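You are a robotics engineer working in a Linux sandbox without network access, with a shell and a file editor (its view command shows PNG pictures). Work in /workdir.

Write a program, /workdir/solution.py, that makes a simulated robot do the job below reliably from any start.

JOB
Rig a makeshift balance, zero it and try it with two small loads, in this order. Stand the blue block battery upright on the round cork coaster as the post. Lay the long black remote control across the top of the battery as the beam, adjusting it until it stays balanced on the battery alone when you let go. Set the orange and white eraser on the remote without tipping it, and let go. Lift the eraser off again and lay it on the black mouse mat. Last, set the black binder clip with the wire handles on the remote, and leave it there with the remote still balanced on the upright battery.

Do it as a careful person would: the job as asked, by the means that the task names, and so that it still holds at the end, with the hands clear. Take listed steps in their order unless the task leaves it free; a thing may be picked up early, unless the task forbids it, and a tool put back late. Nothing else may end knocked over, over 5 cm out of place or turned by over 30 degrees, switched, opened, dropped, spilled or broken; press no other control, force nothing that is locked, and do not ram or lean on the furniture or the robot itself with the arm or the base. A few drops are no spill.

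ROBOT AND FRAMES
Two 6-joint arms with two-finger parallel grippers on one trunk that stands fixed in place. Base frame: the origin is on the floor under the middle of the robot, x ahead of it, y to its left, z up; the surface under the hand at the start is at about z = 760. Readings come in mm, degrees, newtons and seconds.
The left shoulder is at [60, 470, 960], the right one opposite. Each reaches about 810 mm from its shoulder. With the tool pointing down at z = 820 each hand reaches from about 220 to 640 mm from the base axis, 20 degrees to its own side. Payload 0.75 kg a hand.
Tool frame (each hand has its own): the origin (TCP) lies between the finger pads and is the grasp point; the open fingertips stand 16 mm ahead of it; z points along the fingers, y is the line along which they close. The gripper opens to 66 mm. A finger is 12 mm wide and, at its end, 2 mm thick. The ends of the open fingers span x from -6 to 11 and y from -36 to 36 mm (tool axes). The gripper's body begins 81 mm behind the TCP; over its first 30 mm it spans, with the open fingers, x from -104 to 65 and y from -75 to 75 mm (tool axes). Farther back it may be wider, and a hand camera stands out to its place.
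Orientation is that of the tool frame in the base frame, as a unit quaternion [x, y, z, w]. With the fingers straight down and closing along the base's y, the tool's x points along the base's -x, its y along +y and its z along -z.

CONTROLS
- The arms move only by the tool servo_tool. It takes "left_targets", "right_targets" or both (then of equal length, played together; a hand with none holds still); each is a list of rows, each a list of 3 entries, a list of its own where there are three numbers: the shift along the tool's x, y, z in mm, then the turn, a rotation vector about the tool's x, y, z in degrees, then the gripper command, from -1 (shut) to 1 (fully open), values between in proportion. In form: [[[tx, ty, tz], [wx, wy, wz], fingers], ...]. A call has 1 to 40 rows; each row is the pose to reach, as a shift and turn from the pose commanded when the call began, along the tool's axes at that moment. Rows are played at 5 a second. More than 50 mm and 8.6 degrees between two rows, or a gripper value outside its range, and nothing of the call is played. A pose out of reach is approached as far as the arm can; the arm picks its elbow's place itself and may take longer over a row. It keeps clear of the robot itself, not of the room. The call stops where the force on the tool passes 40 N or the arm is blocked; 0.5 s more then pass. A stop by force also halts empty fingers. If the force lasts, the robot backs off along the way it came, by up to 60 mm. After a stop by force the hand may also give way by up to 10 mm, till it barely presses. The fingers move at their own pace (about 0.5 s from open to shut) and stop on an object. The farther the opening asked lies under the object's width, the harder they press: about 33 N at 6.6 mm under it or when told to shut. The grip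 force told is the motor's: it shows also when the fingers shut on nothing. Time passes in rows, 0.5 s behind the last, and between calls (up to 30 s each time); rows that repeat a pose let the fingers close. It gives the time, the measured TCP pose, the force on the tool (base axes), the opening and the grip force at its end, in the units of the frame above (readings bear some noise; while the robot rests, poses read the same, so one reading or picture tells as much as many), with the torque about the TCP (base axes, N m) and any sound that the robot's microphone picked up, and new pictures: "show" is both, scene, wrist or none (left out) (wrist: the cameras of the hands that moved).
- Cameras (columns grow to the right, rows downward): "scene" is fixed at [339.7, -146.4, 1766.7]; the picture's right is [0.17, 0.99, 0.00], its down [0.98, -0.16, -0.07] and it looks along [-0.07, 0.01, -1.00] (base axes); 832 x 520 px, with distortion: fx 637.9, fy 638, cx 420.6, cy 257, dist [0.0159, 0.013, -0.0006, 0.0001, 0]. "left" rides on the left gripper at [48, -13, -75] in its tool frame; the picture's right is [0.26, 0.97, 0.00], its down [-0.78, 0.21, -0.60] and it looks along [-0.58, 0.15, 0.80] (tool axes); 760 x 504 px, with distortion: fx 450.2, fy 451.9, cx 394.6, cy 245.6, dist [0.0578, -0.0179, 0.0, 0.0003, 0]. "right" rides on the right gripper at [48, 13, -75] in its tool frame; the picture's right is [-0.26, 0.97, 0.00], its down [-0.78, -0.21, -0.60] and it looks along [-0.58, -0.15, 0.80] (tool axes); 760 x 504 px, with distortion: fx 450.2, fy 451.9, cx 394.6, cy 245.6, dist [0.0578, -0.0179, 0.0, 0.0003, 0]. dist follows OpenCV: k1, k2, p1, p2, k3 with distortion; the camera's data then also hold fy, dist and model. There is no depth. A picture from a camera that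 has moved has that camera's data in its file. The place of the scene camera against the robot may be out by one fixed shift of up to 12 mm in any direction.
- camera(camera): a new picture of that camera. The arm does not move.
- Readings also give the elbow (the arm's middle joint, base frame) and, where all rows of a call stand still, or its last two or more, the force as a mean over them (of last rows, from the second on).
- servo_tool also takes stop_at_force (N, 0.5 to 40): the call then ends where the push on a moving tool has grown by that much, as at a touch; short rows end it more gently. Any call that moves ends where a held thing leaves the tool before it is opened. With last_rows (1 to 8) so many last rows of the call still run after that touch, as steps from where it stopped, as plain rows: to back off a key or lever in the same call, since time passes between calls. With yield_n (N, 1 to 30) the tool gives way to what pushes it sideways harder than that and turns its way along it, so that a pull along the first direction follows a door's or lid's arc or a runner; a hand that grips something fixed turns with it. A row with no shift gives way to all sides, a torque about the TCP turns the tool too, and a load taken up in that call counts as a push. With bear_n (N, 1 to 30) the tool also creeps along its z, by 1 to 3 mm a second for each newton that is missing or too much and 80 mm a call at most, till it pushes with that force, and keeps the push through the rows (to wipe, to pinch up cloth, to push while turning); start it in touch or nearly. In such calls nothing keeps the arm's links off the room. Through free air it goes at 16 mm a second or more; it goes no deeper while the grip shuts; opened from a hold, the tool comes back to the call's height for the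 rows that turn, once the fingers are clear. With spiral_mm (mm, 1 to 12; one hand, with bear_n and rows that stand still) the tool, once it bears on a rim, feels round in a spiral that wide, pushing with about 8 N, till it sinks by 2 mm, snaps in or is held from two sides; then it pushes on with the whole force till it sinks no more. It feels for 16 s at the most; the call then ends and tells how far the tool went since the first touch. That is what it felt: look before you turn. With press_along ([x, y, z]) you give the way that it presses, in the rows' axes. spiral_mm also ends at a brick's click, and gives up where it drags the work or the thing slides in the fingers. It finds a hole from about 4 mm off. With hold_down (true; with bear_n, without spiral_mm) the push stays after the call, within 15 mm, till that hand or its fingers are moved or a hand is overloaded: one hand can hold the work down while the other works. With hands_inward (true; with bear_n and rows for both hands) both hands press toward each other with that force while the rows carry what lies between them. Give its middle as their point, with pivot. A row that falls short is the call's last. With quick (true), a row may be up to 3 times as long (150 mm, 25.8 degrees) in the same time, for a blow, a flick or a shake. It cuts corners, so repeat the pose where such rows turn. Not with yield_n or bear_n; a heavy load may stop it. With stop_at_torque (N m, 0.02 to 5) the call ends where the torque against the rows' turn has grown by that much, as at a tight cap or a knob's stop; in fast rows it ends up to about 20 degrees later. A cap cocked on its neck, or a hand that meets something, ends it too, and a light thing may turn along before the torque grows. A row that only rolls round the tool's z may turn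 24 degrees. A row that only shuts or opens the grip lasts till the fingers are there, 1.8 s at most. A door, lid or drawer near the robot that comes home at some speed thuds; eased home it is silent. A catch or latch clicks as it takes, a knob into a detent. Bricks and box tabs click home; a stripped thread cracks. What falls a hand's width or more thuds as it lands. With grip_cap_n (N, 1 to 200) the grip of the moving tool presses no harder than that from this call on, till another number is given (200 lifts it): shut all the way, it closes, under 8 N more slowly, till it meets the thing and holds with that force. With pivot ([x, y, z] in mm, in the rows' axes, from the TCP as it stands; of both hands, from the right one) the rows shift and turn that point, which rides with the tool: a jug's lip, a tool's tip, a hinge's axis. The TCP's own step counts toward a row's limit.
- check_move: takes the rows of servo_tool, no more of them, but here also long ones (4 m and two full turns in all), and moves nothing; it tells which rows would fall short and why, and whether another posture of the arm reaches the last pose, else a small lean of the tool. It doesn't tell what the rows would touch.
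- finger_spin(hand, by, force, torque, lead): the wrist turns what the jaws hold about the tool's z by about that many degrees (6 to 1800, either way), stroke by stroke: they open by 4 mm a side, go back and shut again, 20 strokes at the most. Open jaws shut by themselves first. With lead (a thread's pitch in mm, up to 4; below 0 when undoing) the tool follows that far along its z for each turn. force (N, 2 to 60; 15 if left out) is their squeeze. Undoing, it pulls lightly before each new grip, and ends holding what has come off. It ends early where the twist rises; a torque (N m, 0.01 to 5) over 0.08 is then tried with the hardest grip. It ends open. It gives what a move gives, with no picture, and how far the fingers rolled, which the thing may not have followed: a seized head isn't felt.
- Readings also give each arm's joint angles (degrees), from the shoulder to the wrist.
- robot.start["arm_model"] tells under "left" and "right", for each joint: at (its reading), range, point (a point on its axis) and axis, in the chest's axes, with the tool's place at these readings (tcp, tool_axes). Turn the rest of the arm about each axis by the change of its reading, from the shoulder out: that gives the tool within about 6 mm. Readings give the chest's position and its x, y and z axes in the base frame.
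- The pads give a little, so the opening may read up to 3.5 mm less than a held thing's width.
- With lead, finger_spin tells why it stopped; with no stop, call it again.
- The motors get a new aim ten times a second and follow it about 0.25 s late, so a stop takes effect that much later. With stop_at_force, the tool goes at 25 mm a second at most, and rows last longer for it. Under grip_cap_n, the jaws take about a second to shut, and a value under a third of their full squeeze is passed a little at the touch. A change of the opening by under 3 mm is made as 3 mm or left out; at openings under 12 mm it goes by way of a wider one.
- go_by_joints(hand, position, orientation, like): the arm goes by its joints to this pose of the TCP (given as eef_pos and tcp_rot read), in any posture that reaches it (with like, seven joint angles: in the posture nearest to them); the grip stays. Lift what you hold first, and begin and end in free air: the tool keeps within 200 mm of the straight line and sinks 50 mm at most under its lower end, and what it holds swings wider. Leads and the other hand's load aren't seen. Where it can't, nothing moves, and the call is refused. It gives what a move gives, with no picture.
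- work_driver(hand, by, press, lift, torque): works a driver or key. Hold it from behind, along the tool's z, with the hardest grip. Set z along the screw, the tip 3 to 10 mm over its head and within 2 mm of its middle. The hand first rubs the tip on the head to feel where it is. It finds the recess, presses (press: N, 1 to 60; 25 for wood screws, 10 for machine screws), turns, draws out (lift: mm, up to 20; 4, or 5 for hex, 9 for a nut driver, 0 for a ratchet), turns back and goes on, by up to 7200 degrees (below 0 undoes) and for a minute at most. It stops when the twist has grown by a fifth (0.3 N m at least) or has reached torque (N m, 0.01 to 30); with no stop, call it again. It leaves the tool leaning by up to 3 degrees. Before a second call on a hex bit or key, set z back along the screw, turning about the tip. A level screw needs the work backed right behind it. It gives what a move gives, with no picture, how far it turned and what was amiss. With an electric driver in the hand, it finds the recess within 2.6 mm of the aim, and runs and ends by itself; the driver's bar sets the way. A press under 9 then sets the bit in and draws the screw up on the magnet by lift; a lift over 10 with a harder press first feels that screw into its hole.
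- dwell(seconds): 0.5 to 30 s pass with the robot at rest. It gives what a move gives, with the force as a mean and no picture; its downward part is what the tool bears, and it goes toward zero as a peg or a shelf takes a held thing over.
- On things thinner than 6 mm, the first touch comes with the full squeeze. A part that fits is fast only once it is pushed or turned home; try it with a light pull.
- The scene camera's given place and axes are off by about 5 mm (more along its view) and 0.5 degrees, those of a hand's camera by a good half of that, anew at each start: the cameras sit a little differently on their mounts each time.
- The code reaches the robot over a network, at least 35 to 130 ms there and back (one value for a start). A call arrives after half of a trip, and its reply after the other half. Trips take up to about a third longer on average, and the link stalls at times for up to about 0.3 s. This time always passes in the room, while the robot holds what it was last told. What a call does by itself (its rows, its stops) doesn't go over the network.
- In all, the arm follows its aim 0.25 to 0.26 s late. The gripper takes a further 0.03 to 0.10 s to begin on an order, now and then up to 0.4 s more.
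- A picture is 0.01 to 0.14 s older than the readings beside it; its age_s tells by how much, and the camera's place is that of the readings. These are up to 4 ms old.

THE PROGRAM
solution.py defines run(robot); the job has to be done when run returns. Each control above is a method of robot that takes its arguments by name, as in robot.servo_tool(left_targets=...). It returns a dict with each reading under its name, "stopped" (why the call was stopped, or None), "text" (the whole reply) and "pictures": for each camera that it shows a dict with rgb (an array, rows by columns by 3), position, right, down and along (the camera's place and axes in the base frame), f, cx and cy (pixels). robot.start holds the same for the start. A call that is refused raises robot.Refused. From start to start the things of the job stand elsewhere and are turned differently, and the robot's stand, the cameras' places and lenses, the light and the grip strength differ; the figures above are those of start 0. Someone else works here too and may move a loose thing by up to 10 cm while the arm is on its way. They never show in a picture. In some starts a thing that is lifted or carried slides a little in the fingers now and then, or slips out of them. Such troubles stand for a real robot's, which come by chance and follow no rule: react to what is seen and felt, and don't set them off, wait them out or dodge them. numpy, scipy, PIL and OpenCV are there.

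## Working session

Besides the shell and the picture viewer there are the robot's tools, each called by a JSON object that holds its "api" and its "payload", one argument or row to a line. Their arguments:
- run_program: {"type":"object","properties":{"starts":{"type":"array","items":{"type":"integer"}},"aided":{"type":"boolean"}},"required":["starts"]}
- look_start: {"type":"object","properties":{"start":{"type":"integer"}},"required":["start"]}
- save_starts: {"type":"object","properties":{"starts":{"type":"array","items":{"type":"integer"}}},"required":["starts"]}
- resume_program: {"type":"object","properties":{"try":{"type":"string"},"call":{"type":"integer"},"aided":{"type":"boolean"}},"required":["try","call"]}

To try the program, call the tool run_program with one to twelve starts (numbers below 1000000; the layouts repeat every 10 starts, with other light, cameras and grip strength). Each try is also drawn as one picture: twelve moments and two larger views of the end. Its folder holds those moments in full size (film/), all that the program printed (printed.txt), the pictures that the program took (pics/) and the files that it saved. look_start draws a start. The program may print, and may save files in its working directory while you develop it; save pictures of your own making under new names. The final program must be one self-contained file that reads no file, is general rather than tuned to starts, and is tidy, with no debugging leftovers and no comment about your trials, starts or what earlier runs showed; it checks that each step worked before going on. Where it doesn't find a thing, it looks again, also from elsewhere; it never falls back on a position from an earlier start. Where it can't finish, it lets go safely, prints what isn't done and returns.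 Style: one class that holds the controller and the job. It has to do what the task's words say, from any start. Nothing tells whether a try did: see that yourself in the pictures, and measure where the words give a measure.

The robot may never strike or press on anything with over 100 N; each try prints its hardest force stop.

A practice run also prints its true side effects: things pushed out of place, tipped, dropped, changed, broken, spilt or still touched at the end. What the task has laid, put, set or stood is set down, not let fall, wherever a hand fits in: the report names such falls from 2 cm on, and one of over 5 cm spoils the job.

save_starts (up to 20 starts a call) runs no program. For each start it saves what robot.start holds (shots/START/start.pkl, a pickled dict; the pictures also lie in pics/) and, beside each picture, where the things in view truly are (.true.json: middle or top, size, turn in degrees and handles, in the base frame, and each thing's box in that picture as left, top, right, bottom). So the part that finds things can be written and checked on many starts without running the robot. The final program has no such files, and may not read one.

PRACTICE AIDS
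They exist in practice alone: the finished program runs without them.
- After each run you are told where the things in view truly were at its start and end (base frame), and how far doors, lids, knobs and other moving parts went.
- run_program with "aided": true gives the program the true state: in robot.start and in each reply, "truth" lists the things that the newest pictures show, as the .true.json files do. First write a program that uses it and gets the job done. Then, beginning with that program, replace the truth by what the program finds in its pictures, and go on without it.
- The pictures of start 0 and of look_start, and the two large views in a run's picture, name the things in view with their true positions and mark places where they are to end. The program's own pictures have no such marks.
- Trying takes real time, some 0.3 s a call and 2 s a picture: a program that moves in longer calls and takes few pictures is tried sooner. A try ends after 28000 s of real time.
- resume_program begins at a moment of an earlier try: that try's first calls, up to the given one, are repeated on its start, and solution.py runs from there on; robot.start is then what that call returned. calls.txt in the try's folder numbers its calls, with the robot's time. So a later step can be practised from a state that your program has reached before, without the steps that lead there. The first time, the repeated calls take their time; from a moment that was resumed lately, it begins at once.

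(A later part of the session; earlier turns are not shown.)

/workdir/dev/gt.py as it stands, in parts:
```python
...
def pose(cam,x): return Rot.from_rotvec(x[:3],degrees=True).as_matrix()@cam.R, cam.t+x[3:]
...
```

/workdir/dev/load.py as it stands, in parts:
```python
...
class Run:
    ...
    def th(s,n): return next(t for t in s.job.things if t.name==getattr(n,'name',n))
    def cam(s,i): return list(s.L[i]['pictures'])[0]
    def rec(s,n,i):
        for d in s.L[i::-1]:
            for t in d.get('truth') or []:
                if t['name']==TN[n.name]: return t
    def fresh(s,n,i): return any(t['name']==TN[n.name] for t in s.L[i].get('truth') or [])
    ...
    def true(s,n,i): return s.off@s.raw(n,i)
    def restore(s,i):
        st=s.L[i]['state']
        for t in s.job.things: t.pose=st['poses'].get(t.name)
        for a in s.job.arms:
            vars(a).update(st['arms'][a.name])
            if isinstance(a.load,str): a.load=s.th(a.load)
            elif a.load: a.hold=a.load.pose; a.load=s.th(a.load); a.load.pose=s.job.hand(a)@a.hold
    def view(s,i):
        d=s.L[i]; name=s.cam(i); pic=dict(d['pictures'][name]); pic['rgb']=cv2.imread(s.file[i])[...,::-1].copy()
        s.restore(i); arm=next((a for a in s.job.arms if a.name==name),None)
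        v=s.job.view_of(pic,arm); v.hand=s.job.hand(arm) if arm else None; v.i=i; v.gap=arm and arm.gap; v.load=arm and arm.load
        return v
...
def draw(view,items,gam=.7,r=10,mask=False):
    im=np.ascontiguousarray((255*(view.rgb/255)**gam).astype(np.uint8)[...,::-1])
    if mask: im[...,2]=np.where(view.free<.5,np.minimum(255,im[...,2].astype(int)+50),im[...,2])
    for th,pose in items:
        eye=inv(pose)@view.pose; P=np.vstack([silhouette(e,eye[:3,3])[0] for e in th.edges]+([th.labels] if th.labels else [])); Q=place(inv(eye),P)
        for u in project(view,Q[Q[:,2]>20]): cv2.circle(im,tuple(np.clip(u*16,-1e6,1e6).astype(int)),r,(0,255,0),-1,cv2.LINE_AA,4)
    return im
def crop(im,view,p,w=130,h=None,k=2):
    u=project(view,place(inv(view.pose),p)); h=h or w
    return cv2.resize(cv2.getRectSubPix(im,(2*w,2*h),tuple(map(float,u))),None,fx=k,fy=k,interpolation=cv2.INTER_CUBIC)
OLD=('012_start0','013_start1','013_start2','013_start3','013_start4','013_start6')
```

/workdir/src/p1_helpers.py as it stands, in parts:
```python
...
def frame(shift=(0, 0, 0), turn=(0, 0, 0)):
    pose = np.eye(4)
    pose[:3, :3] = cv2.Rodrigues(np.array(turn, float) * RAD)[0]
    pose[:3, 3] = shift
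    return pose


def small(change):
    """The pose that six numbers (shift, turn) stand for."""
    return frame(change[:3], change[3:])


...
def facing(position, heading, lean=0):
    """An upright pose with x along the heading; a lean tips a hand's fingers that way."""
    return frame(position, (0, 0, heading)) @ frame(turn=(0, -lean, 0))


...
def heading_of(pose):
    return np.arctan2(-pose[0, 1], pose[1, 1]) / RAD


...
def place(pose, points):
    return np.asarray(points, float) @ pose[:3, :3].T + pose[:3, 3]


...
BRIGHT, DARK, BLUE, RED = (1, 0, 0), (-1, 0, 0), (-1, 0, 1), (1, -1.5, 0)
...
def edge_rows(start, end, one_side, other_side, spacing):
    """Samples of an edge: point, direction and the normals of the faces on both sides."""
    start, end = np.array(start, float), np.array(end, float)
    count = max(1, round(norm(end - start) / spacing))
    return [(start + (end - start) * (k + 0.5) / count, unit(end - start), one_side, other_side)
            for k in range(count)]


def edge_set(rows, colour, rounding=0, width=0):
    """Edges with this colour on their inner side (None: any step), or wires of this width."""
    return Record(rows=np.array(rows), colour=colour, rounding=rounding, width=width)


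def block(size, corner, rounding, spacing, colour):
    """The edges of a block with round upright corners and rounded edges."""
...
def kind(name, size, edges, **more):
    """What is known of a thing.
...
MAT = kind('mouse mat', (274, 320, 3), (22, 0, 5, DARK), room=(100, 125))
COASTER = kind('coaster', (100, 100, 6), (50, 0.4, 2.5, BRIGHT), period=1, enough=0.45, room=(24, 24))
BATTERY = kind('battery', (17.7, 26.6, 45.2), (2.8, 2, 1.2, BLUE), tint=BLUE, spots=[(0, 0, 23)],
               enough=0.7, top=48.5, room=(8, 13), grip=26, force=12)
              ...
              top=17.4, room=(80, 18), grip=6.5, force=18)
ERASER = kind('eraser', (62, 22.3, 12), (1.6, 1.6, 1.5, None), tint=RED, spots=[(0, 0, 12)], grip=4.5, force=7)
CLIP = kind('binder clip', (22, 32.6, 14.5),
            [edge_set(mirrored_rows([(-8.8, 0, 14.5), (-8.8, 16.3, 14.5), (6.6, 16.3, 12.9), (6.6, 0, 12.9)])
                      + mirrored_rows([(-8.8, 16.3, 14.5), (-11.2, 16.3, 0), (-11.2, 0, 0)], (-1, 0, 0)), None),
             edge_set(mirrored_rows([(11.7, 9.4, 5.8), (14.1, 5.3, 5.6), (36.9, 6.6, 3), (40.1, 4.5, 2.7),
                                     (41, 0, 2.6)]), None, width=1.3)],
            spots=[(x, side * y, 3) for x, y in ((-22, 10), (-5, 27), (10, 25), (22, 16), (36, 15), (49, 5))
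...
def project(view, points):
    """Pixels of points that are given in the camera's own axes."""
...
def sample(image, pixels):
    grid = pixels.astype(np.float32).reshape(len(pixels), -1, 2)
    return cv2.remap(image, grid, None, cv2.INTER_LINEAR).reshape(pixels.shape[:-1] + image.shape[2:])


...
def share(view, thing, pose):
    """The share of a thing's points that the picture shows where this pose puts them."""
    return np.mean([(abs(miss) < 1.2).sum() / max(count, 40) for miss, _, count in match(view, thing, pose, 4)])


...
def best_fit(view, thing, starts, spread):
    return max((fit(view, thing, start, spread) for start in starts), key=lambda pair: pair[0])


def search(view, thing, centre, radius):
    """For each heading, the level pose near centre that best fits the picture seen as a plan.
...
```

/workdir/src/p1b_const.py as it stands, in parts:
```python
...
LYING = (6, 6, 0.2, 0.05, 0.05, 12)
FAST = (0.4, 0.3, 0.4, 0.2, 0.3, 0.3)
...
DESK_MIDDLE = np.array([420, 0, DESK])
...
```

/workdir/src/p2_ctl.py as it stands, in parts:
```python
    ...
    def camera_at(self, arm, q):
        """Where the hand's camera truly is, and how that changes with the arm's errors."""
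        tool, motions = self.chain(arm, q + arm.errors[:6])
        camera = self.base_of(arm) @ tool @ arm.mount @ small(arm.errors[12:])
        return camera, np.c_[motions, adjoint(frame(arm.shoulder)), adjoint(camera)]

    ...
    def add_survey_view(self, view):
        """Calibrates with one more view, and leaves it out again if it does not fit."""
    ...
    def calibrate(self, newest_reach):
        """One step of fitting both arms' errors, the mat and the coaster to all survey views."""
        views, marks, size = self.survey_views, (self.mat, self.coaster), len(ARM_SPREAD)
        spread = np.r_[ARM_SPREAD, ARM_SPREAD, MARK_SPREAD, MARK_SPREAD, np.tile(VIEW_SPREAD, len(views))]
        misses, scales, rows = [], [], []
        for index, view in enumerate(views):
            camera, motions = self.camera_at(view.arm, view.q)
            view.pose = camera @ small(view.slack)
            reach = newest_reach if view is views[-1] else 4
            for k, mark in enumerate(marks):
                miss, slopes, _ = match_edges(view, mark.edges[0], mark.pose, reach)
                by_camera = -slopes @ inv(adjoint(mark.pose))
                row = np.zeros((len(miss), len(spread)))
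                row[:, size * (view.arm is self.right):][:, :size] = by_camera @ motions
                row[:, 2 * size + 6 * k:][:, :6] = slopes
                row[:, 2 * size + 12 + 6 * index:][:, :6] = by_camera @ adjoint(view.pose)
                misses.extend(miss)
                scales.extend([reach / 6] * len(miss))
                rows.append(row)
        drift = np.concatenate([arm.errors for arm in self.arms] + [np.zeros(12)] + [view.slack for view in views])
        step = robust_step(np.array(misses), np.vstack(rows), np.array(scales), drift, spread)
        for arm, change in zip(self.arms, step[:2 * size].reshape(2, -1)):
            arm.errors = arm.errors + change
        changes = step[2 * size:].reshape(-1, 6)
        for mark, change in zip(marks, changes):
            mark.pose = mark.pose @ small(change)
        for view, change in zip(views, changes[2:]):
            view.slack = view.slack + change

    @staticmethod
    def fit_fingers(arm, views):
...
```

View /tmp/a.png

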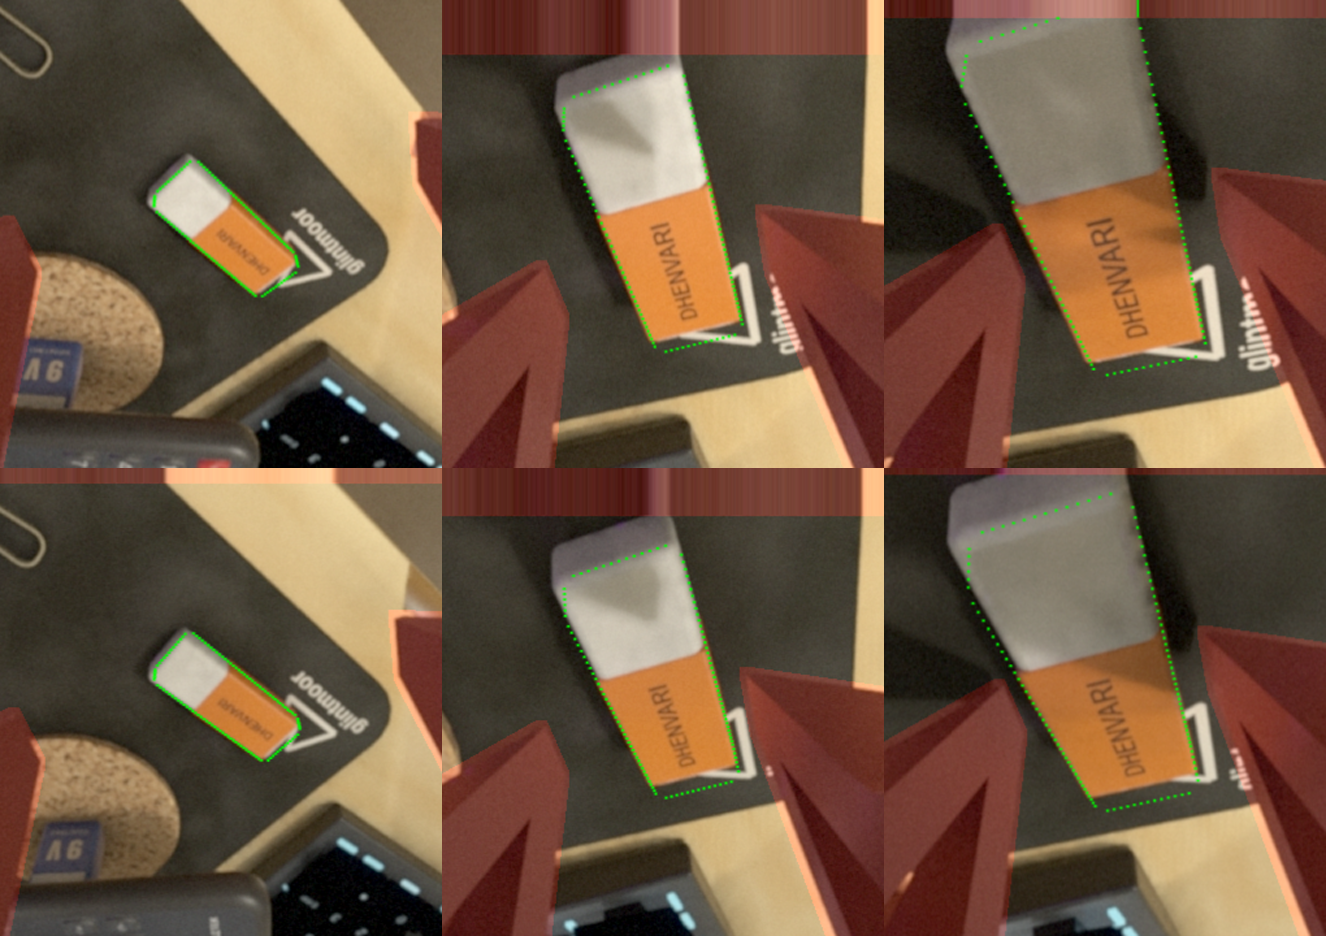

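```bash
cd /workdir/dev && cat > t_er2.py <<'E'
from load import *
ims=[];res=[]
for run in OLD+('014_start5','014_start7','014_start9','015_start100','015_start105','015_start106'):
    R=Run(run); b=R.th('eraser'); n=0
    for i in R.after:
        if R.cam(i)!='right' or not R.fresh(b,i): continue
        v=R.view(i)
        if v.load is not None and v.load is not b: continue
        tr=R.true(b,i) if v.load is None else b.pose
        if v.load is None: tr=facing((*tr[:2,3],763 if tr[2,3]<780 else tr[2,3]),heading_of(tr))
        m,p=best_fit(v,b,[tr@frame((x,0,0)) for x in (0,-3,3)],LYING if v.load is None else FAST)
        if m<0.9: continue
        xs=np.arange(-36,36,.1); G=np.stack(np.meshgrid(xs,[-8,-7,-6,6,7,8],12.),-1)[:,:,0]
        px=project(v,place(inv(v.pose)@p,G)); prof=(sample(v.rgb,px)@np.array(RED,np.float32)).mean(0)
        d=gaussian_filter1d(prof,4,order=1)
        a,c=xs[d.argmax()],xs[d.argmin()]
        eye=(inv(p)@v.pose)[:3,3]
        print(run,i,round(m,2),'rise %.1f fall %.1f'%(a,c),'eye',eye.round(0),'levels',prof[np.abs(xs)<3].mean().round(),prof[:20].mean().round(),prof[100:120].mean().round(),prof[-120:-100].mean().round()); n+=1
        if n>3: break
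E
python3 t_er2.py
```

```text
012_start0 132 0.91 rise -29.2 fall 8.6 eye [  96.00 -114.00  213.00] levels 33.0 -29.0 33.0 -109.0
012_start0 142 0.93 rise -8.4 fall 29.3 eye [-66.00  14.00  85.00] levels 16.0 -15.0 -42.0 32.0
012_start0 144 0.95 rise -8.4 fall 29.1 eye [-66.00  14.00  85.00] levels 17.0 -18.0 -43.0 33.0
012_start0 183 0.97 rise -8.5 fall 29.9 eye [-67.00  14.00  83.00] levels 2.0 -47.0 -97.0 21.0
013_start1 149 0.93 rise -8.5 fall 29.1 eye [-68.00  12.00  83.00] levels 28.0 -17.0 -33.0 53.0
013_start1 152 0.97 rise -8.5 fall 29.9 eye [-68.00  12.00  83.00] levels 10.0 -35.0 -71.0 36.0
013_start1 167 0.9 rise -8.4 fall 29.8 eye [-69.00  13.00  82.00] levels 11.0 -43.0 -83.0 41.0
013_start1 174 0.99 rise -28.8 fall 8.6 eye [158.00 -28.00 178.00] levels 50.0 -18.0 50.0 -80.0
013_start2 156 0.92 rise -8.4 fall 29.3 eye [-65.00  14.00  82.00] levels 20.0 -14.0 -39.0 37.0
013_start2 158 0.97 rise -8.4 fall 29.2 eye [-65.00  14.00  82.00] levels 20.0 -17.0 -39.0 37.0
013_start2 161 0.93 rise -8.4 fall 29.9 eye [-65.00  14.00  82.00] levels 4.0 -41.0 -90.0 25.0
013_start2 186 0.91 rise -28.7 fall 8.7 eye [152.00 -34.00 176.00] levels 39.0 -15.0 38.0 -98.0
013_start3 136 0.94 rise -29.3 fall 8.5 eye [ 79.00 -97.00 209.00] levels 42.0 -11.0 44.0 -75.0
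013_start3 177 0.98 rise -28.7 fall 8.6 eye [158.00 -25.00 175.00] levels 39.0 -18.0 39.0 -76.0
013_start3 186 0.91 rise -8.4 fall 29.9 eye [-69.00  11.00  81.00] levels 7.0 -39.0 -70.0 29.0
013_start3 222 0.91 rise 33.1 fall 9.2 eye [191.00 -10.00 114.00] levels 40.0 -11.0 39.0 -68.0
013_start4 108 0.94 rise -28.7 fall 8.4 eye [ 132.00 -117.00  173.00] levels 22.0 -13.0 40.0 -44.0
013_start4 132 0.94 rise -28.6 fall 8.5 eye [ 132.00 -116.00  173.00] levels 23.0 -14.0 41.0 -46.0
013_start4 135 0.92 rise -28.7 fall 8.5 eye [ 132.00 -116.00  173.00] levels 24.0 -16.0 45.0 -52.0
013_start4 148 0.92 rise -8.4 fall 29.1 eye [-70.00  15.00  82.00] levels 25.0 -21.0 -44.0 47.0
013_start6 155 0.96 rise -8.4 fall 29.9 eye [-64.00  15.00  85.00] levels 13.0 -12.0 -68.0 38.0
013_start6 190 0.91 rise -8.4 fall 29.9 eye [-66.00  15.00  84.00] levels 13.0 -22.0 -66.0 39.0
013_start6 209 0.91 rise -8.5 fall 29.1 eye [-65.00  15.00  85.00] levels 29.0 -8.0 -31.0 58.0
013_start6 221 0.99 rise 32.9 fall 9.1 eye [194.00 -14.00 118.00] levels 58.0 -10.0 57.0 -77.0
014_start5 50 0.93 rise 31.5 fall 8.6 eye [166.00 -42.00 197.00] levels 20.0 0.0 0.0 -74.0
014_start5 152 0.96 rise -8.5 fall 30.4 eye [-77.00  13.00  75.00] levels 14.0 -44.0 -54.0 47.0
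014_start5 167 0.94 rise -8.3 fall 29.8 eye [-78.00  13.00  74.00] levels 16.0 -42.0 -53.0 51.0
014_start5 172 0.97 rise -28.9 fall 8.7 eye [169.00 -31.00 223.00] levels 48.0 -21.0 48.0 -73.0
014_start7 46 0.93 rise -29.3 fall 8.7 eye [ 86.00 -23.00 219.00] levels 49.0 -13.0 47.0 -43.0
014_start7 142 0.93 rise -29.1 fall 8.8 eye [ 94.00 -34.00 296.00] levels 52.0 -14.0 50.0 -43.0
014_start7 157 0.93 rise -8.4 fall 33.2 eye [-76.00  16.00  75.00] levels 27.0 -20.0 -28.0 47.0
014_start7 160 0.97 rise -8.5 fall 29.3 eye [-76.00  16.00  75.00] levels 10.0 -51.0 -65.0 45.0
014_start9 50 0.94 rise -29.3 fall 8.6 eye [ 74.00 -25.00 219.00] levels 44.0 -16.0 42.0 -44.0
014_start9 151 0.91 rise -29.3 fall 8.6 eye [ 67.00 -93.00 209.00] levels 47.0 -14.0 47.0 -90.0
014_start9 162 0.92 rise -8.5 fall 29.1 eye [-67.00  15.00  82.00] levels 24.0 -19.0 -36.0 42.0
014_start9 165 0.95 rise -8.3 fall 29.9 eye [-67.00  15.00  83.00] levels 13.0 -38.0 -79.0 36.0
015_start100 137 0.92 rise -28.6 fall 8.3 eye [ 122.00 -115.00  168.00] levels 52.0 -10.0 51.0 -36.0
015_start100 156 0.91 rise -28.6 fall 8.4 eye [ 123.00 -115.00  169.00] levels 46.0 -10.0 52.0 -38.0
015_start100 199 0.92 rise -8.5 fall 29.1 eye [-66.00  14.00  84.00] levels 29.0 -13.0 -29.0 51.0
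015_start100 202 0.92 rise -8.5 fall 30.0 eye [-67.00  14.00  84.00] levels 13.0 -28.0 -67.0 34.0
015_start105 196 0.95 rise -29.0 fall 8.7 eye [170.00 -29.00 224.00] levels 44.0 -27.0 43.0 -90.0
015_start105 198 0.92 rise -29.0 fall 8.7 eye [144.00 -24.00 202.00] levels 44.0 -26.0 44.0 -89.0
015_start105 200 0.92 rise -28.8 fall 8.8 eye [142.00 -25.00 202.00] levels 44.0 -26.0 44.0 -90.0
015_start105 243 0.97 rise -28.5 fall 8.8 eye [121.00 -35.00 216.00] levels 48.0 -9.0 50.0 -78.0
015_start106 46 0.94 rise -29.2 fall 8.7 eye [ 91.00  -8.00 220.00] levels 33.0 -19.0 33.0 -59.0
015_start106 145 0.92 rise -28.8 fall 8.4 eye [ 130.00 -106.00  164.00] levels 31.0 -21.0 31.0 -64.0
015_start106 161 0.9 rise -28.9 fall 8.4 eye [ 130.00 -106.00  164.00] levels 43.0 -16.0 41.0 -57.0
015_start106 168 0.93 rise -29.1 fall 8.8 eye [ 98.00 -22.00 300.00] levels 33.0 -20.0 32.0 -55.0
```

```bash
cd /workdir && python3 - <<'E'
p='src/p1_helpers.py'; s=open(p).read()
old="""ERASER = kind('eraser', (62, 22.3, 12), (1.6, 1.6, 1.5, None), tint=RED, spots=[(0, 0, 12)], grip=4.5, force=7)
"""
new="""ERASER = kind('eraser', (62, 22.3, 12),
              [block((62, 22.3, 12), 1.6, 1.6, 1.5, None),
               edge_set([row for x in (-8.5, 29.2)
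                         for row in edge_rows((x, -9, 12), (x, 9, 12), (x, 0, 0), np.zeros(3), 0.9)], RED)],
              period=360, tint=RED, spots=[(0, 0, 12), (22, 0, 12)], enough=0.6, grip=4.5, force=7)
"""
assert old in s; open(p,'w').write(s.replace(old,new))
E
cat dev/t_confirm.py; cat dev/t_scene.py; cat dev/t_find.py
```

```text
exec(open('/workdir/dev/load.py').read())
for r in OLD:
    R=Run(r); j=R.job; o=[]
    for i in R.after:
        if R.cam(i)!='right': continue
        v=R.view(i); ld=j.right.load or j.left.load
        if not ld: continue
        sup={'battery':j.coaster,'remote control':j.battery}.get(ld.name,j.remote)
        if norm((ld.pose-sup.pose)[:2,3])>20: continue
        p=sup.pose
        if sup is j.remote: p=max((fit(v,sup,R.true(sup,i)@frame(turn=(0,0,a)),LYING) for a in (0,180)),key=lambda x:x[0])[1]
        c=j.uncovered(v,sup,p); sh,q=best_fit(c,sup,[p@frame((d,0,0)) for d in (0,-3,3)],LYING)
        o.append('%d %s %.2f n%s d%.1f'%(i,sup.name[:3],sh,[x[2] for x in match(c,sup,q,4)],norm((q-p)[:3,3])))
    print(r,' | '.join(o))
exec(open('/workdir/dev/load.py').read())
def truths(s):
    T={}
    for f in glob.glob(f'/workdir/shots/{s%10}/pics/*.true.json')+glob.glob(f'/workdir/shots/{s%10+10}/pics/*.true.json'):
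        for t in json.load(open(f))['things']: T[t['name']]=t
    return T
def go(s,v):
    T=truths(s); o='%2d'%s; t0=time.time()
    for n in (MAT,COASTER,BATTERY,REMOTE,ERASER,CLIP):
        if n is MAT or n is REMOTE: sc,p=search(v,n,np.array([420,0,760.]),300)[0]
        else: sc,p=search(v,n,mat[:3,3]+[0,0,3],160)[0]
        if n is MAT: mat=p
        t=T[TN[n.name]]; o+=' |%s %.2f %4.0f %4.0f %3.0f'%(n.name[:3],sc,*(p[:2,3]-t['centre'][:2]),wrap(heading_of(p)-t['yaw']-(0 if n is ERASER else 90),n.period))
    print(o,'%.1fs'%(time.time()-t0),v.pose[:3,3].round())
for r in OLD+('013_start5',):
    R=Run(r); go(int(r[-1]),R.view(R.idx[0]))
for s in range(7,20):
    st=pickle.load(open(f'/workdir/shots/{s}/start.pkl','rb')); j=BalanceJob(Record(start=st)); go(s,j.view_of(st['pictures']['scene'])); 
    if s<12: print('     ',st['left_eef_pos'],st['right_eef_pos'],st['right_tcp_rot'])
exec(open('/workdir/dev/load.py').read())
TH={'b':BATTERY,'r':REMOTE,'e':ERASER,'c':CLIP,'k':COASTER}
for key in sys.argv[1]:
  th=TH[key]; print('==',th.name); T=[];F=[];tt=[]
  for run in (sys.argv[2:] or OLD+('013_start5',)):
    R=Run(run); out=[]
    for i in R.after[::1]:
        if R.cam(i)=='scene' or not R.fresh(th,i): continue
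        t=R.true(th,i)
        if t[2,3]>771 : continue
        v=R.view(i); u=project(v,place(inv(v.pose),place(t,[(0,0,5)])))
        if v.load or not in_sight(v,u)[0] or not (60<u[0,1]<450 and 60<u[0,0]<700): continue
        d=v.pose[:3,3]-t[:3,3]
        if norm(d)<130 or norm(d)>330 or d[2]<.6*norm(d): continue
        t[2,3]=760 if th is REMOTE else 769 if t[2,3]>767 else 763
        t0=time.time(); H=search(v,th,t[:3,3]+[20,-15,0],110)[:8]; r=[(*fit(v,th,p,(6,6,.3,.1,.1,15)),sc,k) for k,(sc,p) in enumerate(H)]; tt.append(time.time()-t0)
        good=lambda p: norm((p-t)[:2,3])<5 and abs(wrap(heading_of(p)-heading_of(t),max(th.period,1)))<6
        g=[x for x in r if good(x[1])]; b=[x for x in r if norm((x[1]-t)[:2,3])>8 or abs(wrap(heading_of(x[1])-heading_of(t),max(th.period,1)))>12]
        gs=max([x[0] for x in g],default=0); bs=max([x[0] for x in b],default=0); T.append(gs); F.append(bs)
        if gs<.65 or bs>.45 or (g and min(x[3] for x in g)>2): print(run,i,'true %.2f (rank %s; direct %.2f) false %.2f dist %.0f'%(gs,min([x[3] for x in g],default=-1),fit(v,th,t,(6,6,.3,.1,.1,15))[0],bs,norm(d)))
  print(len(T),'true',np.percentile(T,[0,10,50,100]),'false',np.percentile(F,[50,90,100]),'time %.2f'%np.mean(tt))
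```

```bash
cd /workdir && head -30 runs/015_start109/trace.txt | cut -c1-250; head -20 runs/015_start109/printed.txt | cut -c1-200; echo; sed -n 1,30p runs/015_start100/trace.txt | cut -c1-200
```

```text
  0     0 clear hands
  4    12 PROGRESS 0
 29    62 clear hands
 32    71 PROGRESS 0
 56   121 clear hands
 59   130 PROGRESS 0
 83   178 clear hands
 86   187 PROGRESS 0
110   236 clear hands
113   246 PROGRESS 0
137   293 clear hands
140   303 PROGRESS 0
184   399 left [-0.4 -0.5  0.4  2.5 -2.3 -2.4  0.1 -0.5 -0.2 -0.1 -0.0  0.0 -2.3  1.1 -2.1 -0.5 -0.1 -0.0] [-1.8  2.0 -3.0  0.1  0.3 -0.0]
184   399 right [ 0.1  0.4 -0.9 -2.6  0.4  0.1 -0.1  0.5 -5.1  0.5  0.3  0.0  0.2  0.2  2.4 -0.3  0.2  0.1] [-4.3  1.1  3.2 -0.6 -0.0  0.1]
184   399 views 14 [(0.79, 0.91), (0.75, 0.89), (0.74, 0.86), (0.69, 0.88), (0.63, 0.94), (0.72, 0.92), (0.75, 0.85), (0.85, 0.85), (0.79, 0.73), (0.79, 0.77), (0.85, 0.83), (0.92, 0.9), (0.83, 0.76), (0.87, 0.74)]
184   399 frame off [ 3.8 -3.9 -0.0] -0.41
184   399 PROGRESS 1
186   403   measure right coaster 0.85 at [484.1 -64.2 762.9] 1 tilt 0.1 | true-est [-0.2  0.3  0.1] yaw -1 tilt 0
189   408   measure right battery 0.97 at [ 462.1 -184.3  763.5] 180 tilt 0.1 | true-est [-0.9 -0.5 -0.5] yaw -0 tilt 0
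189   408 plan battery lean 15 heading -0>38 strain 0 0
193   417   measure right battery 0.91 at [ 461.7 -183.4  762.9] -180 tilt 0.1 | true-est [-1.3  0.3  0.1] yaw -0 tilt 0
198   426   measure right battery 0.80 at [ 461.7 -182.8  762.0] -180 tilt 0.1 | true-est [-1.3  0.9  1.0] yaw -1 tilt 0
201   431   load battery gap 26.00 loose 0.76 at [ 461.0 -185.0  778.0] 180 tilt 0.4 | true-est [-2.0  0.7  1.0] yaw 1 tilt 1
201   431      tight 0.72
204   440   load battery gap 26.00 loose 0.85 at [484.3 -65.2 783.8] -141 tilt 0.6 | true-est [-2.6 -0.9  1.2] yaw -1 tilt 1
204   440      tight 0.59
EVENT 204 440s refit battery [-0.3 -0.4 -2.8 -0.4 -0.4  0.4]
204   440   measure right coaster 0.75 at [482.6 -65.6 762.4] 1 tilt 0.1 | true-est [ 1.3  1.8  0.6] yaw -2 tilt 0
EVENT 205 442s SLID battery [ 1.0  2.0 -4.0] tilt 1>0 yaw -89.0>-52.0 at [482.0, -58.0, 800.0]
218   453 touch 12 steps [ 1.7 -0.7  4.6] > [-1.0 -0.4 -0.3]
Setback: the views of the left hand do not agree
Setback: the views of the left hand do not agree
Setback: the views of the left hand do not agree
Setback: the views of the left hand do not agree
Setback: the views of the left hand do not agree
Setback: the left hand does not see the battery
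Setback: the left hand does not see the battery
Setback: the left hand does not see the battery
Setback: the left hand does not see the battery
Setback: the left hand does not see the battery
Setback: the left hand does not see the battery
Setback: the left hand does not see the battery
Setback: the left hand does not see the battery
Setback: the left hand does not see the battery
Setback: the left hand does not see the battery
Setback: the left hand does not see the battery
Setback: the left hand does not see the battery
Setback: the left hand does not see the battery
Setback: the left hand does not see the battery
Setback: the left hand does not see the battery

  0     0 clear hands
  4    12 PROGRESS 0
 47   106 left [-1.1  0.0  0.2  2.9 -1.2 -0.5 -0.0 -0.7 -2.0  0.1 -0.2  0.0  0.5 -2.4 -4.7 -0.3 -0.0 -0.0] [ 4.8  1.7 -0.8  0.1 -0.1 -0.4]
 47   106 right [-1.2  0.1 -0.6  2.0 -0.5 -0.8 -0.0  0.7 -1.7  0.4  0.3 -0.0  1.2 -1.0 -4.5 -0.0  0.2  0.1] [ 0.2 -2.5 -3.9 -0.6 -0.4  0.1]
 47   106 views 12 [(0.77, 0.87), (0.7, 0.92), (0.69, 0.93), (0.7, 0.85), (0.81, 0.84), (0.82, 0.86), (0.81, 0.74), (0.81, 0.75), (0.88, 0.85), (0.92, 0.87), (0.83, 0.76), (0.83, 0.71)]
 47   106 frame off [ 6.6 -0.6 -0.0] -0.14
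 47   106 PROGRESS 1
 49   110   measure right coaster 0.86 at [437.1 -60.8 763.0] -3 tilt 0.1 | true-est [-0.5  0.1 -0.0] yaw 3 tilt 0
 52   118   measure right battery 0.10 None
 54   120   measure right battery 0.09 None
 60   135   measure right battery 0.17 None
 64   142   measure right battery 0.13 None
 68   151   measure right battery 0.26 None
 72   159   measure right battery 0.91 at [ 415.1 -182.9  763.2] -180 tilt 0.0 | true-est [-1.3 -2.3 -0.2] yaw -0 tilt 0
 76   166   measure right battery 0.97 at [ 414.5 -181.7  763.6] -180 tilt 0.1 | true-est [-1.9 -1.1 -0.6] yaw -0 tilt 0
 76   166 plan battery lean 15 heading 0>35 strain 0 0
 80   174   measure right battery 0.89 at [ 413.5 -180.7  763.1] 179 tilt 0.0 | true-est [-2.8 -0.2 -0.1] yaw 0 tilt 0
 85   184   measure right battery 0.73 at [ 413.7 -180.7  762.2] 179 tilt 0.1 | true-est [-2.6 -0.1  0.8] yaw 1 tilt 0
 88   190   load battery gap 26.00 loose 0.80 at [ 414.3 -181.0  780.2] 179 tilt 0.2 | true-est [-3.0 -0.5  0.8] yaw -0 tilt 0
 88   190      tight 0.80
 91   198   load battery gap 26.00 loose 0.84 at [438.7 -61.3 785.1] -145 tilt 0.1 | true-est [-3.1 -1.0 -0.1] yaw -0 tilt 0
 91   198      tight 0.84
 91   198   measure right coaster 0.93 at [435.9 -62.5 762.4] -5 tilt 0.1 | true-est [ 0.6  2.0  0.6] yaw 5 tilt 0
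104   211 touch 11 steps [ 0.0  0.5  4.5] > [ 0.1 -0.9  1.5]
105   211   load battery gap 26.00 loose 0.82 at [437.6 -61.6 770.5] -145 tilt 0.4 | true-est [-3.3 -1.3 -0.4] yaw -1 tilt 0
105   211      tight 0.78
105   211   measure right coaster 0.88 at [435.9 -62.0 762.5] -2 tilt 0.1 | true-est [ 0.6  1.4  0.5] yaw 2 tilt 0
111   225   measure right battery 0.91 at [439.8 -60.3 768.7] 36 tilt 0.1 | true-est [ 0.2  0.7  0.3] yaw -0 tilt 0
111   225 PROGRESS 2
113   232 plan remote control lean 27 heading -94>-54 strain 0 3
```

```bash
cd /workdir/dev && cat > t_s.py <<'E'
from load import *
R=Run('015_start100'); j=R.job
ims=[]
for i in R.idx:
    if R.cam(i)=='scene':
        v=R.view(i); 
        mat=search(v,MAT,DESK_MIDDLE,300)[0][1]
        H=search(v,BATTERY,mat[:3,3]+[0,0,3],160)
        print(i,[(round(a,2),p[:2,3].round().tolist(),round(heading_of(p))) for a,p in H[:4]], R.rec(BATTERY,70)['centre'])
        ims.append(crop(draw(v,[(BATTERY,H[0][1])]),v,mat[:3,3],w=160,h=130,k=2))
R=Run('015_start109')
ims2=[]
for i in R.idx[:8]:
    v=R.view(i); st=R.L[i+1]['state']['poses']
    ims2.append(cv2.resize(draw(v,[(MAT,st['mouse mat']),(COASTER,st['coaster'])],r=20),(380,252)))
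cv2.imwrite('/tmp/a.png',np.hstack(ims[:2]))
cv2.imwrite('/tmp/b.png',np.vstack([np.hstack(ims2[:4]),np.hstack(ims2[4:])]))
E
python3 t_s.py
```

```text
5 [(0.77, [533.0, -234.0], 93), (0.76, [534.0, -235.0], 101), (0.75, [533.0, -234.0], 85), (0.73, [534.0, -235.0], 108)] [410.0, -180.0, 787.0]
57 [(0.76, [534.0, -235.0], 93), (0.75, [534.0, -235.0], 101), (0.74, [533.0, -235.0], 85), (0.72, [535.0, -236.0], 108)] [410.0, -180.0, 787.0]
```

View /tmp/a.png

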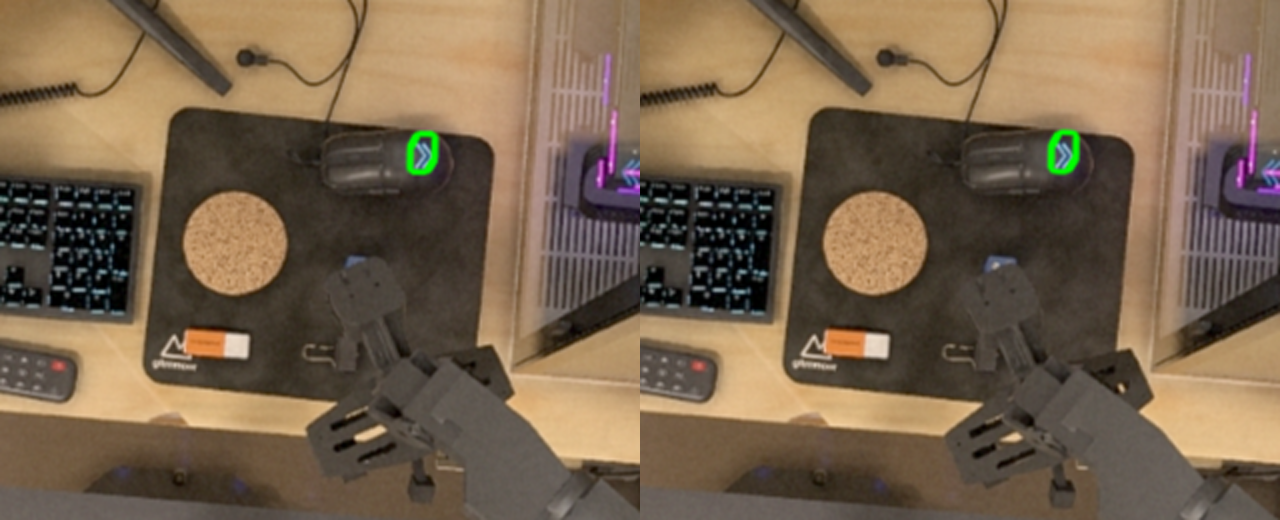

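View /tmp/b.png

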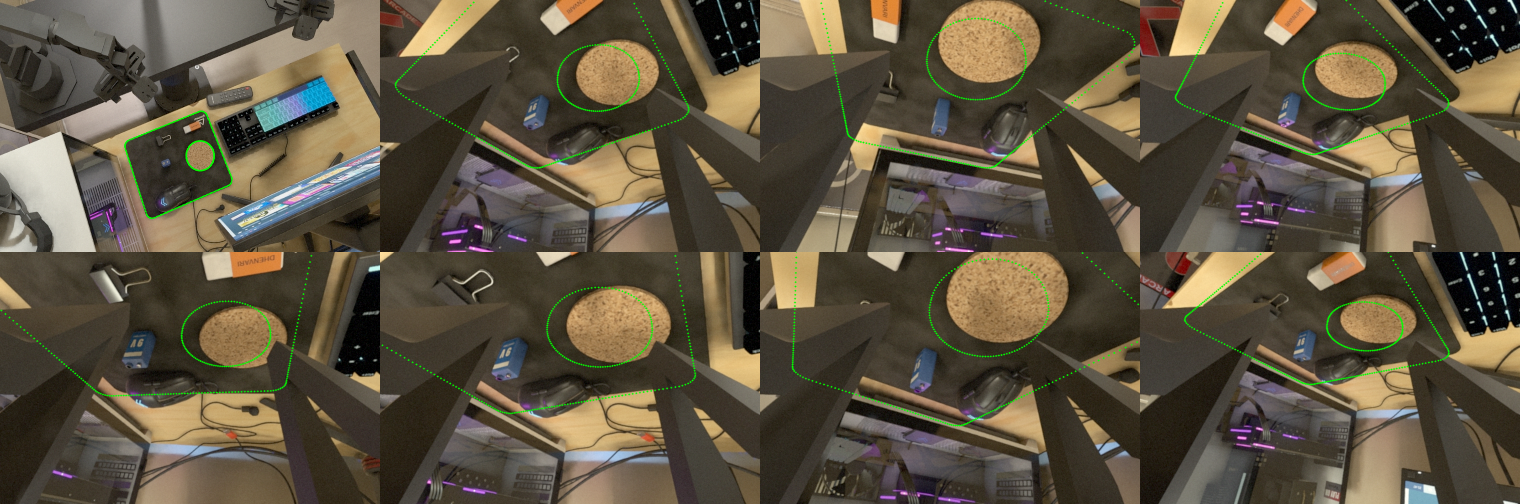

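```bash
cd /workdir/dev && cat > t_s.py <<'E'
from load import *
R=Run('015_start109'); j=R.job
v=R.view(R.idx[1]); j.survey_views=[]; v.slack=np.zeros(6)
f=search(v,j.coaster,j.coaster.pose[:3,3],80)[0]; shift=j.coaster.pose-f[1]; print(f[0],shift[:3,3], 'mat',j.mat.pose[:3,3],heading_of(j.mat.pose), R.rec(MAT,0), R.rec(COASTER,0))
v.slack[:3]=shift[:3,3]@v.pose[:3,:3]; j.survey_views.append(v); ims=[]
for reach in (30,20,12,6,3,3):
    j.calibrate(reach); print(reach,j.left.errors,share(v,j.mat,j.mat.pose),share(v,j.coaster,j.coaster.pose))
    ims.append(cv2.resize(draw(v,[(MAT,j.mat.pose),(COASTER,j.coaster.pose)],r=16),None,fx=.66,fy=.66))
cv2.imwrite('/tmp/b.png',np.vstack([np.hstack(ims[:3]),np.hstack(ims[3:])]))
E
python3 t_s.py
```

```text
0.6591684818267822 [ -6.29 -23.57   0.00] mat [ 464.18 -145.15  760.00] -0.6685432506891402 {'name': 'mouse mat', 'centre': [471.0, -143.0, 761.0], 'size': [320.0, 274.0, 3.0], 'yaw': -91.0, 'tilt': 0, 'foot_top_z': [760.0, 763.0]} {'name': 'coaster', 'centre': [480.0, -60.0, 766.0], 'size': [100.0, 100.0, 6.0], 'yaw': -90.0, 'tilt': 0, 'foot_top_z': [763.0, 769.0]}
30 [ 0.56 -0.58 -0.35  2.07 -1.13 -0.23 -0.09  0.02  0.26 -0.03  0.00 -0.02 -0.10 -0.06 -0.21 -0.01 -0.02 -0.01] 0.05755395683453238 0.12962962962962962
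20 [ 0.44 -0.52 -0.39  1.89 -1.44 -0.13 -0.07  0.01  0.11 -0.03  0.00 -0.02 -0.08 -0.06 -0.12 -0.01 -0.02 -0.01] 0.2986111111111111 0.20909090909090908
12 [ 0.37 -0.41 -0.38  1.68 -1.82 -0.02 -0.05  0.00 -0.12 -0.02  0.00 -0.01 -0.07 -0.10 -0.05 -0.01 -0.02 -0.01] 0.5138888888888888 0.33035714285714285
6 [ 0.25 -0.37 -0.41  1.71 -1.86  0.04 -0.02 -0.01 -0.12 -0.02  0.01 -0.01 -0.05 -0.05  0.02 -0.01 -0.02 -0.01] 0.46153846153846156 0.4424778761061947
3 [ 0.19 -0.34 -0.41  1.68 -1.95  0.27 -0.02 -0.01 -0.18 -0.02  0.01 -0.01 -0.05 -0.06  0.03 -0.01 -0.02 -0.02] 0.4195804195804196 0.5526315789473685
3 [ 0.14 -0.34 -0.41  1.61 -1.95  0.51 -0.02 -0.02 -0.17 -0.02  0.00 -0.01 -0.06 -0.06  0.03 -0.01 -0.01 -0.02] 0.375 0.47368421052631576
```

View /tmp/b.png

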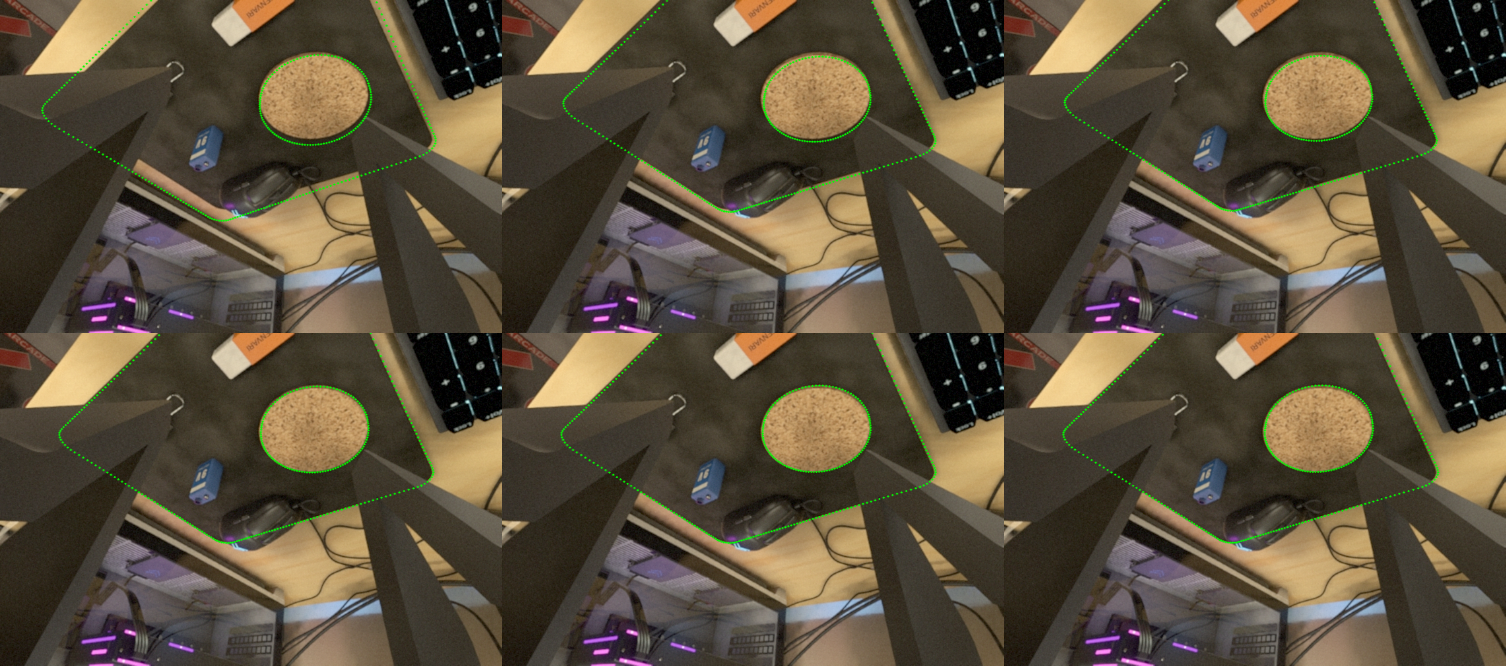

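```bash
cd /workdir && python3 - <<'E'
p='src/p2_ctl.py'; s=open(p).read()
old="""            view.slack = view.slack + change
"""
new="""            view.slack = view.slack + change
            view.pose = self.camera_at(view.arm, view.q)[0] @ small(view.slack)
"""
assert old in s; s=s.replace(old,new); open(p,'w').write(s)
E
cd dev && cat > t_survey.py <<'E'
from load import *
for run in sys.argv[1:]:
    R=Run(run); j=R.job
    V=[R.view(i) for i in R.idx[1:] if i<=R.cal and R.cam(i)!='scene']
    V=V[:7]+V[-7:]
    R.restore(R.idx[1])
    for a in j.arms: a.errors=np.zeros(18)
    j.survey_views=[]; o=[]
    for v in V:
        v.pose=j.camera_at(v.arm,v.q)[0]; j.add_survey_view(v); o.append('%.2f/%.2f'%(share(v,j.mat,j.mat.pose),share(v,j.coaster,j.coaster.pose)))
    print(run,len(j.survey_views),' '.join(o))
E
(python3 t_survey.py 015_start10{0,1,2,3,4} > /tmp/o1 & python3 t_survey.py 015_start10{5,6,7,8,9} > /tmp/o2; wait; cat /tmp/o1 /tmp/o2)
```

```text
015_start100 14 0.79/0.89 0.75/0.91 0.76/0.88 0.70/0.94 0.67/0.97 0.74/0.87 0.80/0.85 0.88/0.79 0.81/0.77 0.84/0.77 0.88/0.85 0.91/0.85 0.85/0.78 0.82/0.72
015_start101 14 0.82/0.84 0.81/0.88 0.80/0.89 0.77/0.94 0.75/0.95 0.74/0.98 0.79/0.91 0.83/0.99 0.82/0.78 0.81/0.70 0.86/0.79 0.89/0.91 0.82/0.80 0.79/0.75
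015_start102 14 0.83/0.86 0.74/0.82 0.78/0.90 0.68/0.87 0.70/0.95 0.68/0.96 0.78/0.83 0.78/0.82 0.80/0.74 0.82/0.81 0.89/0.87 0.92/0.87 0.82/0.77 0.88/0.80
015_start103 14 0.81/0.89 0.80/0.91 0.78/0.91 0.68/0.95 0.71/0.96 0.73/0.94 0.81/0.90 0.85/0.83 0.81/0.72 0.80/0.78 0.86/0.85 0.92/0.85 0.82/0.72 0.91/0.79
015_start104 14 0.80/0.91 0.81/0.88 0.76/0.89 0.68/0.95 0.70/0.95 0.75/0.93 0.78/0.88 0.79/0.85 0.86/0.77 0.82/0.75 0.88/0.71 0.86/0.90 0.82/0.77 0.83/0.79
015_start105 14 0.81/0.89 0.79/0.93 0.78/0.89 0.73/0.88 0.69/0.96 0.73/0.91 0.78/0.91 0.81/0.97 0.84/0.89 0.82/0.79 0.80/0.77 0.82/0.82 0.83/0.90 0.79/0.72
015_start106 14 0.80/0.91 0.90/0.96 0.81/0.92 0.75/0.91 0.77/0.96 0.81/0.94 0.79/0.93 0.80/0.91 0.81/0.78 0.82/0.90 0.92/0.87 0.85/0.88 0.83/0.78 0.88/0.85
015_start107 14 0.84/0.89 0.81/0.90 0.76/0.86 0.71/0.87 0.71/0.93 0.76/0.92 0.78/0.90 0.84/0.78 0.78/0.72 0.80/0.81 0.89/0.85 0.88/0.86 0.81/0.78 0.76/0.80
015_start108 14 0.78/0.91 0.79/0.87 0.78/0.91 0.70/0.89 0.70/0.97 0.70/0.98 0.79/0.92 0.80/0.84 0.83/0.73 0.83/0.79 0.93/0.86 0.92/0.85 0.84/0.78 0.69/0.78
015_start109 14 0.81/0.85 0.75/0.88 0.78/0.90 0.73/0.87 0.72/0.94 0.71/0.91 0.78/0.88 0.91/0.79 0.79/0.77 0.79/0.79 0.85/0.84 0.92/0.88 0.83/0.77 0.87/0.74
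```

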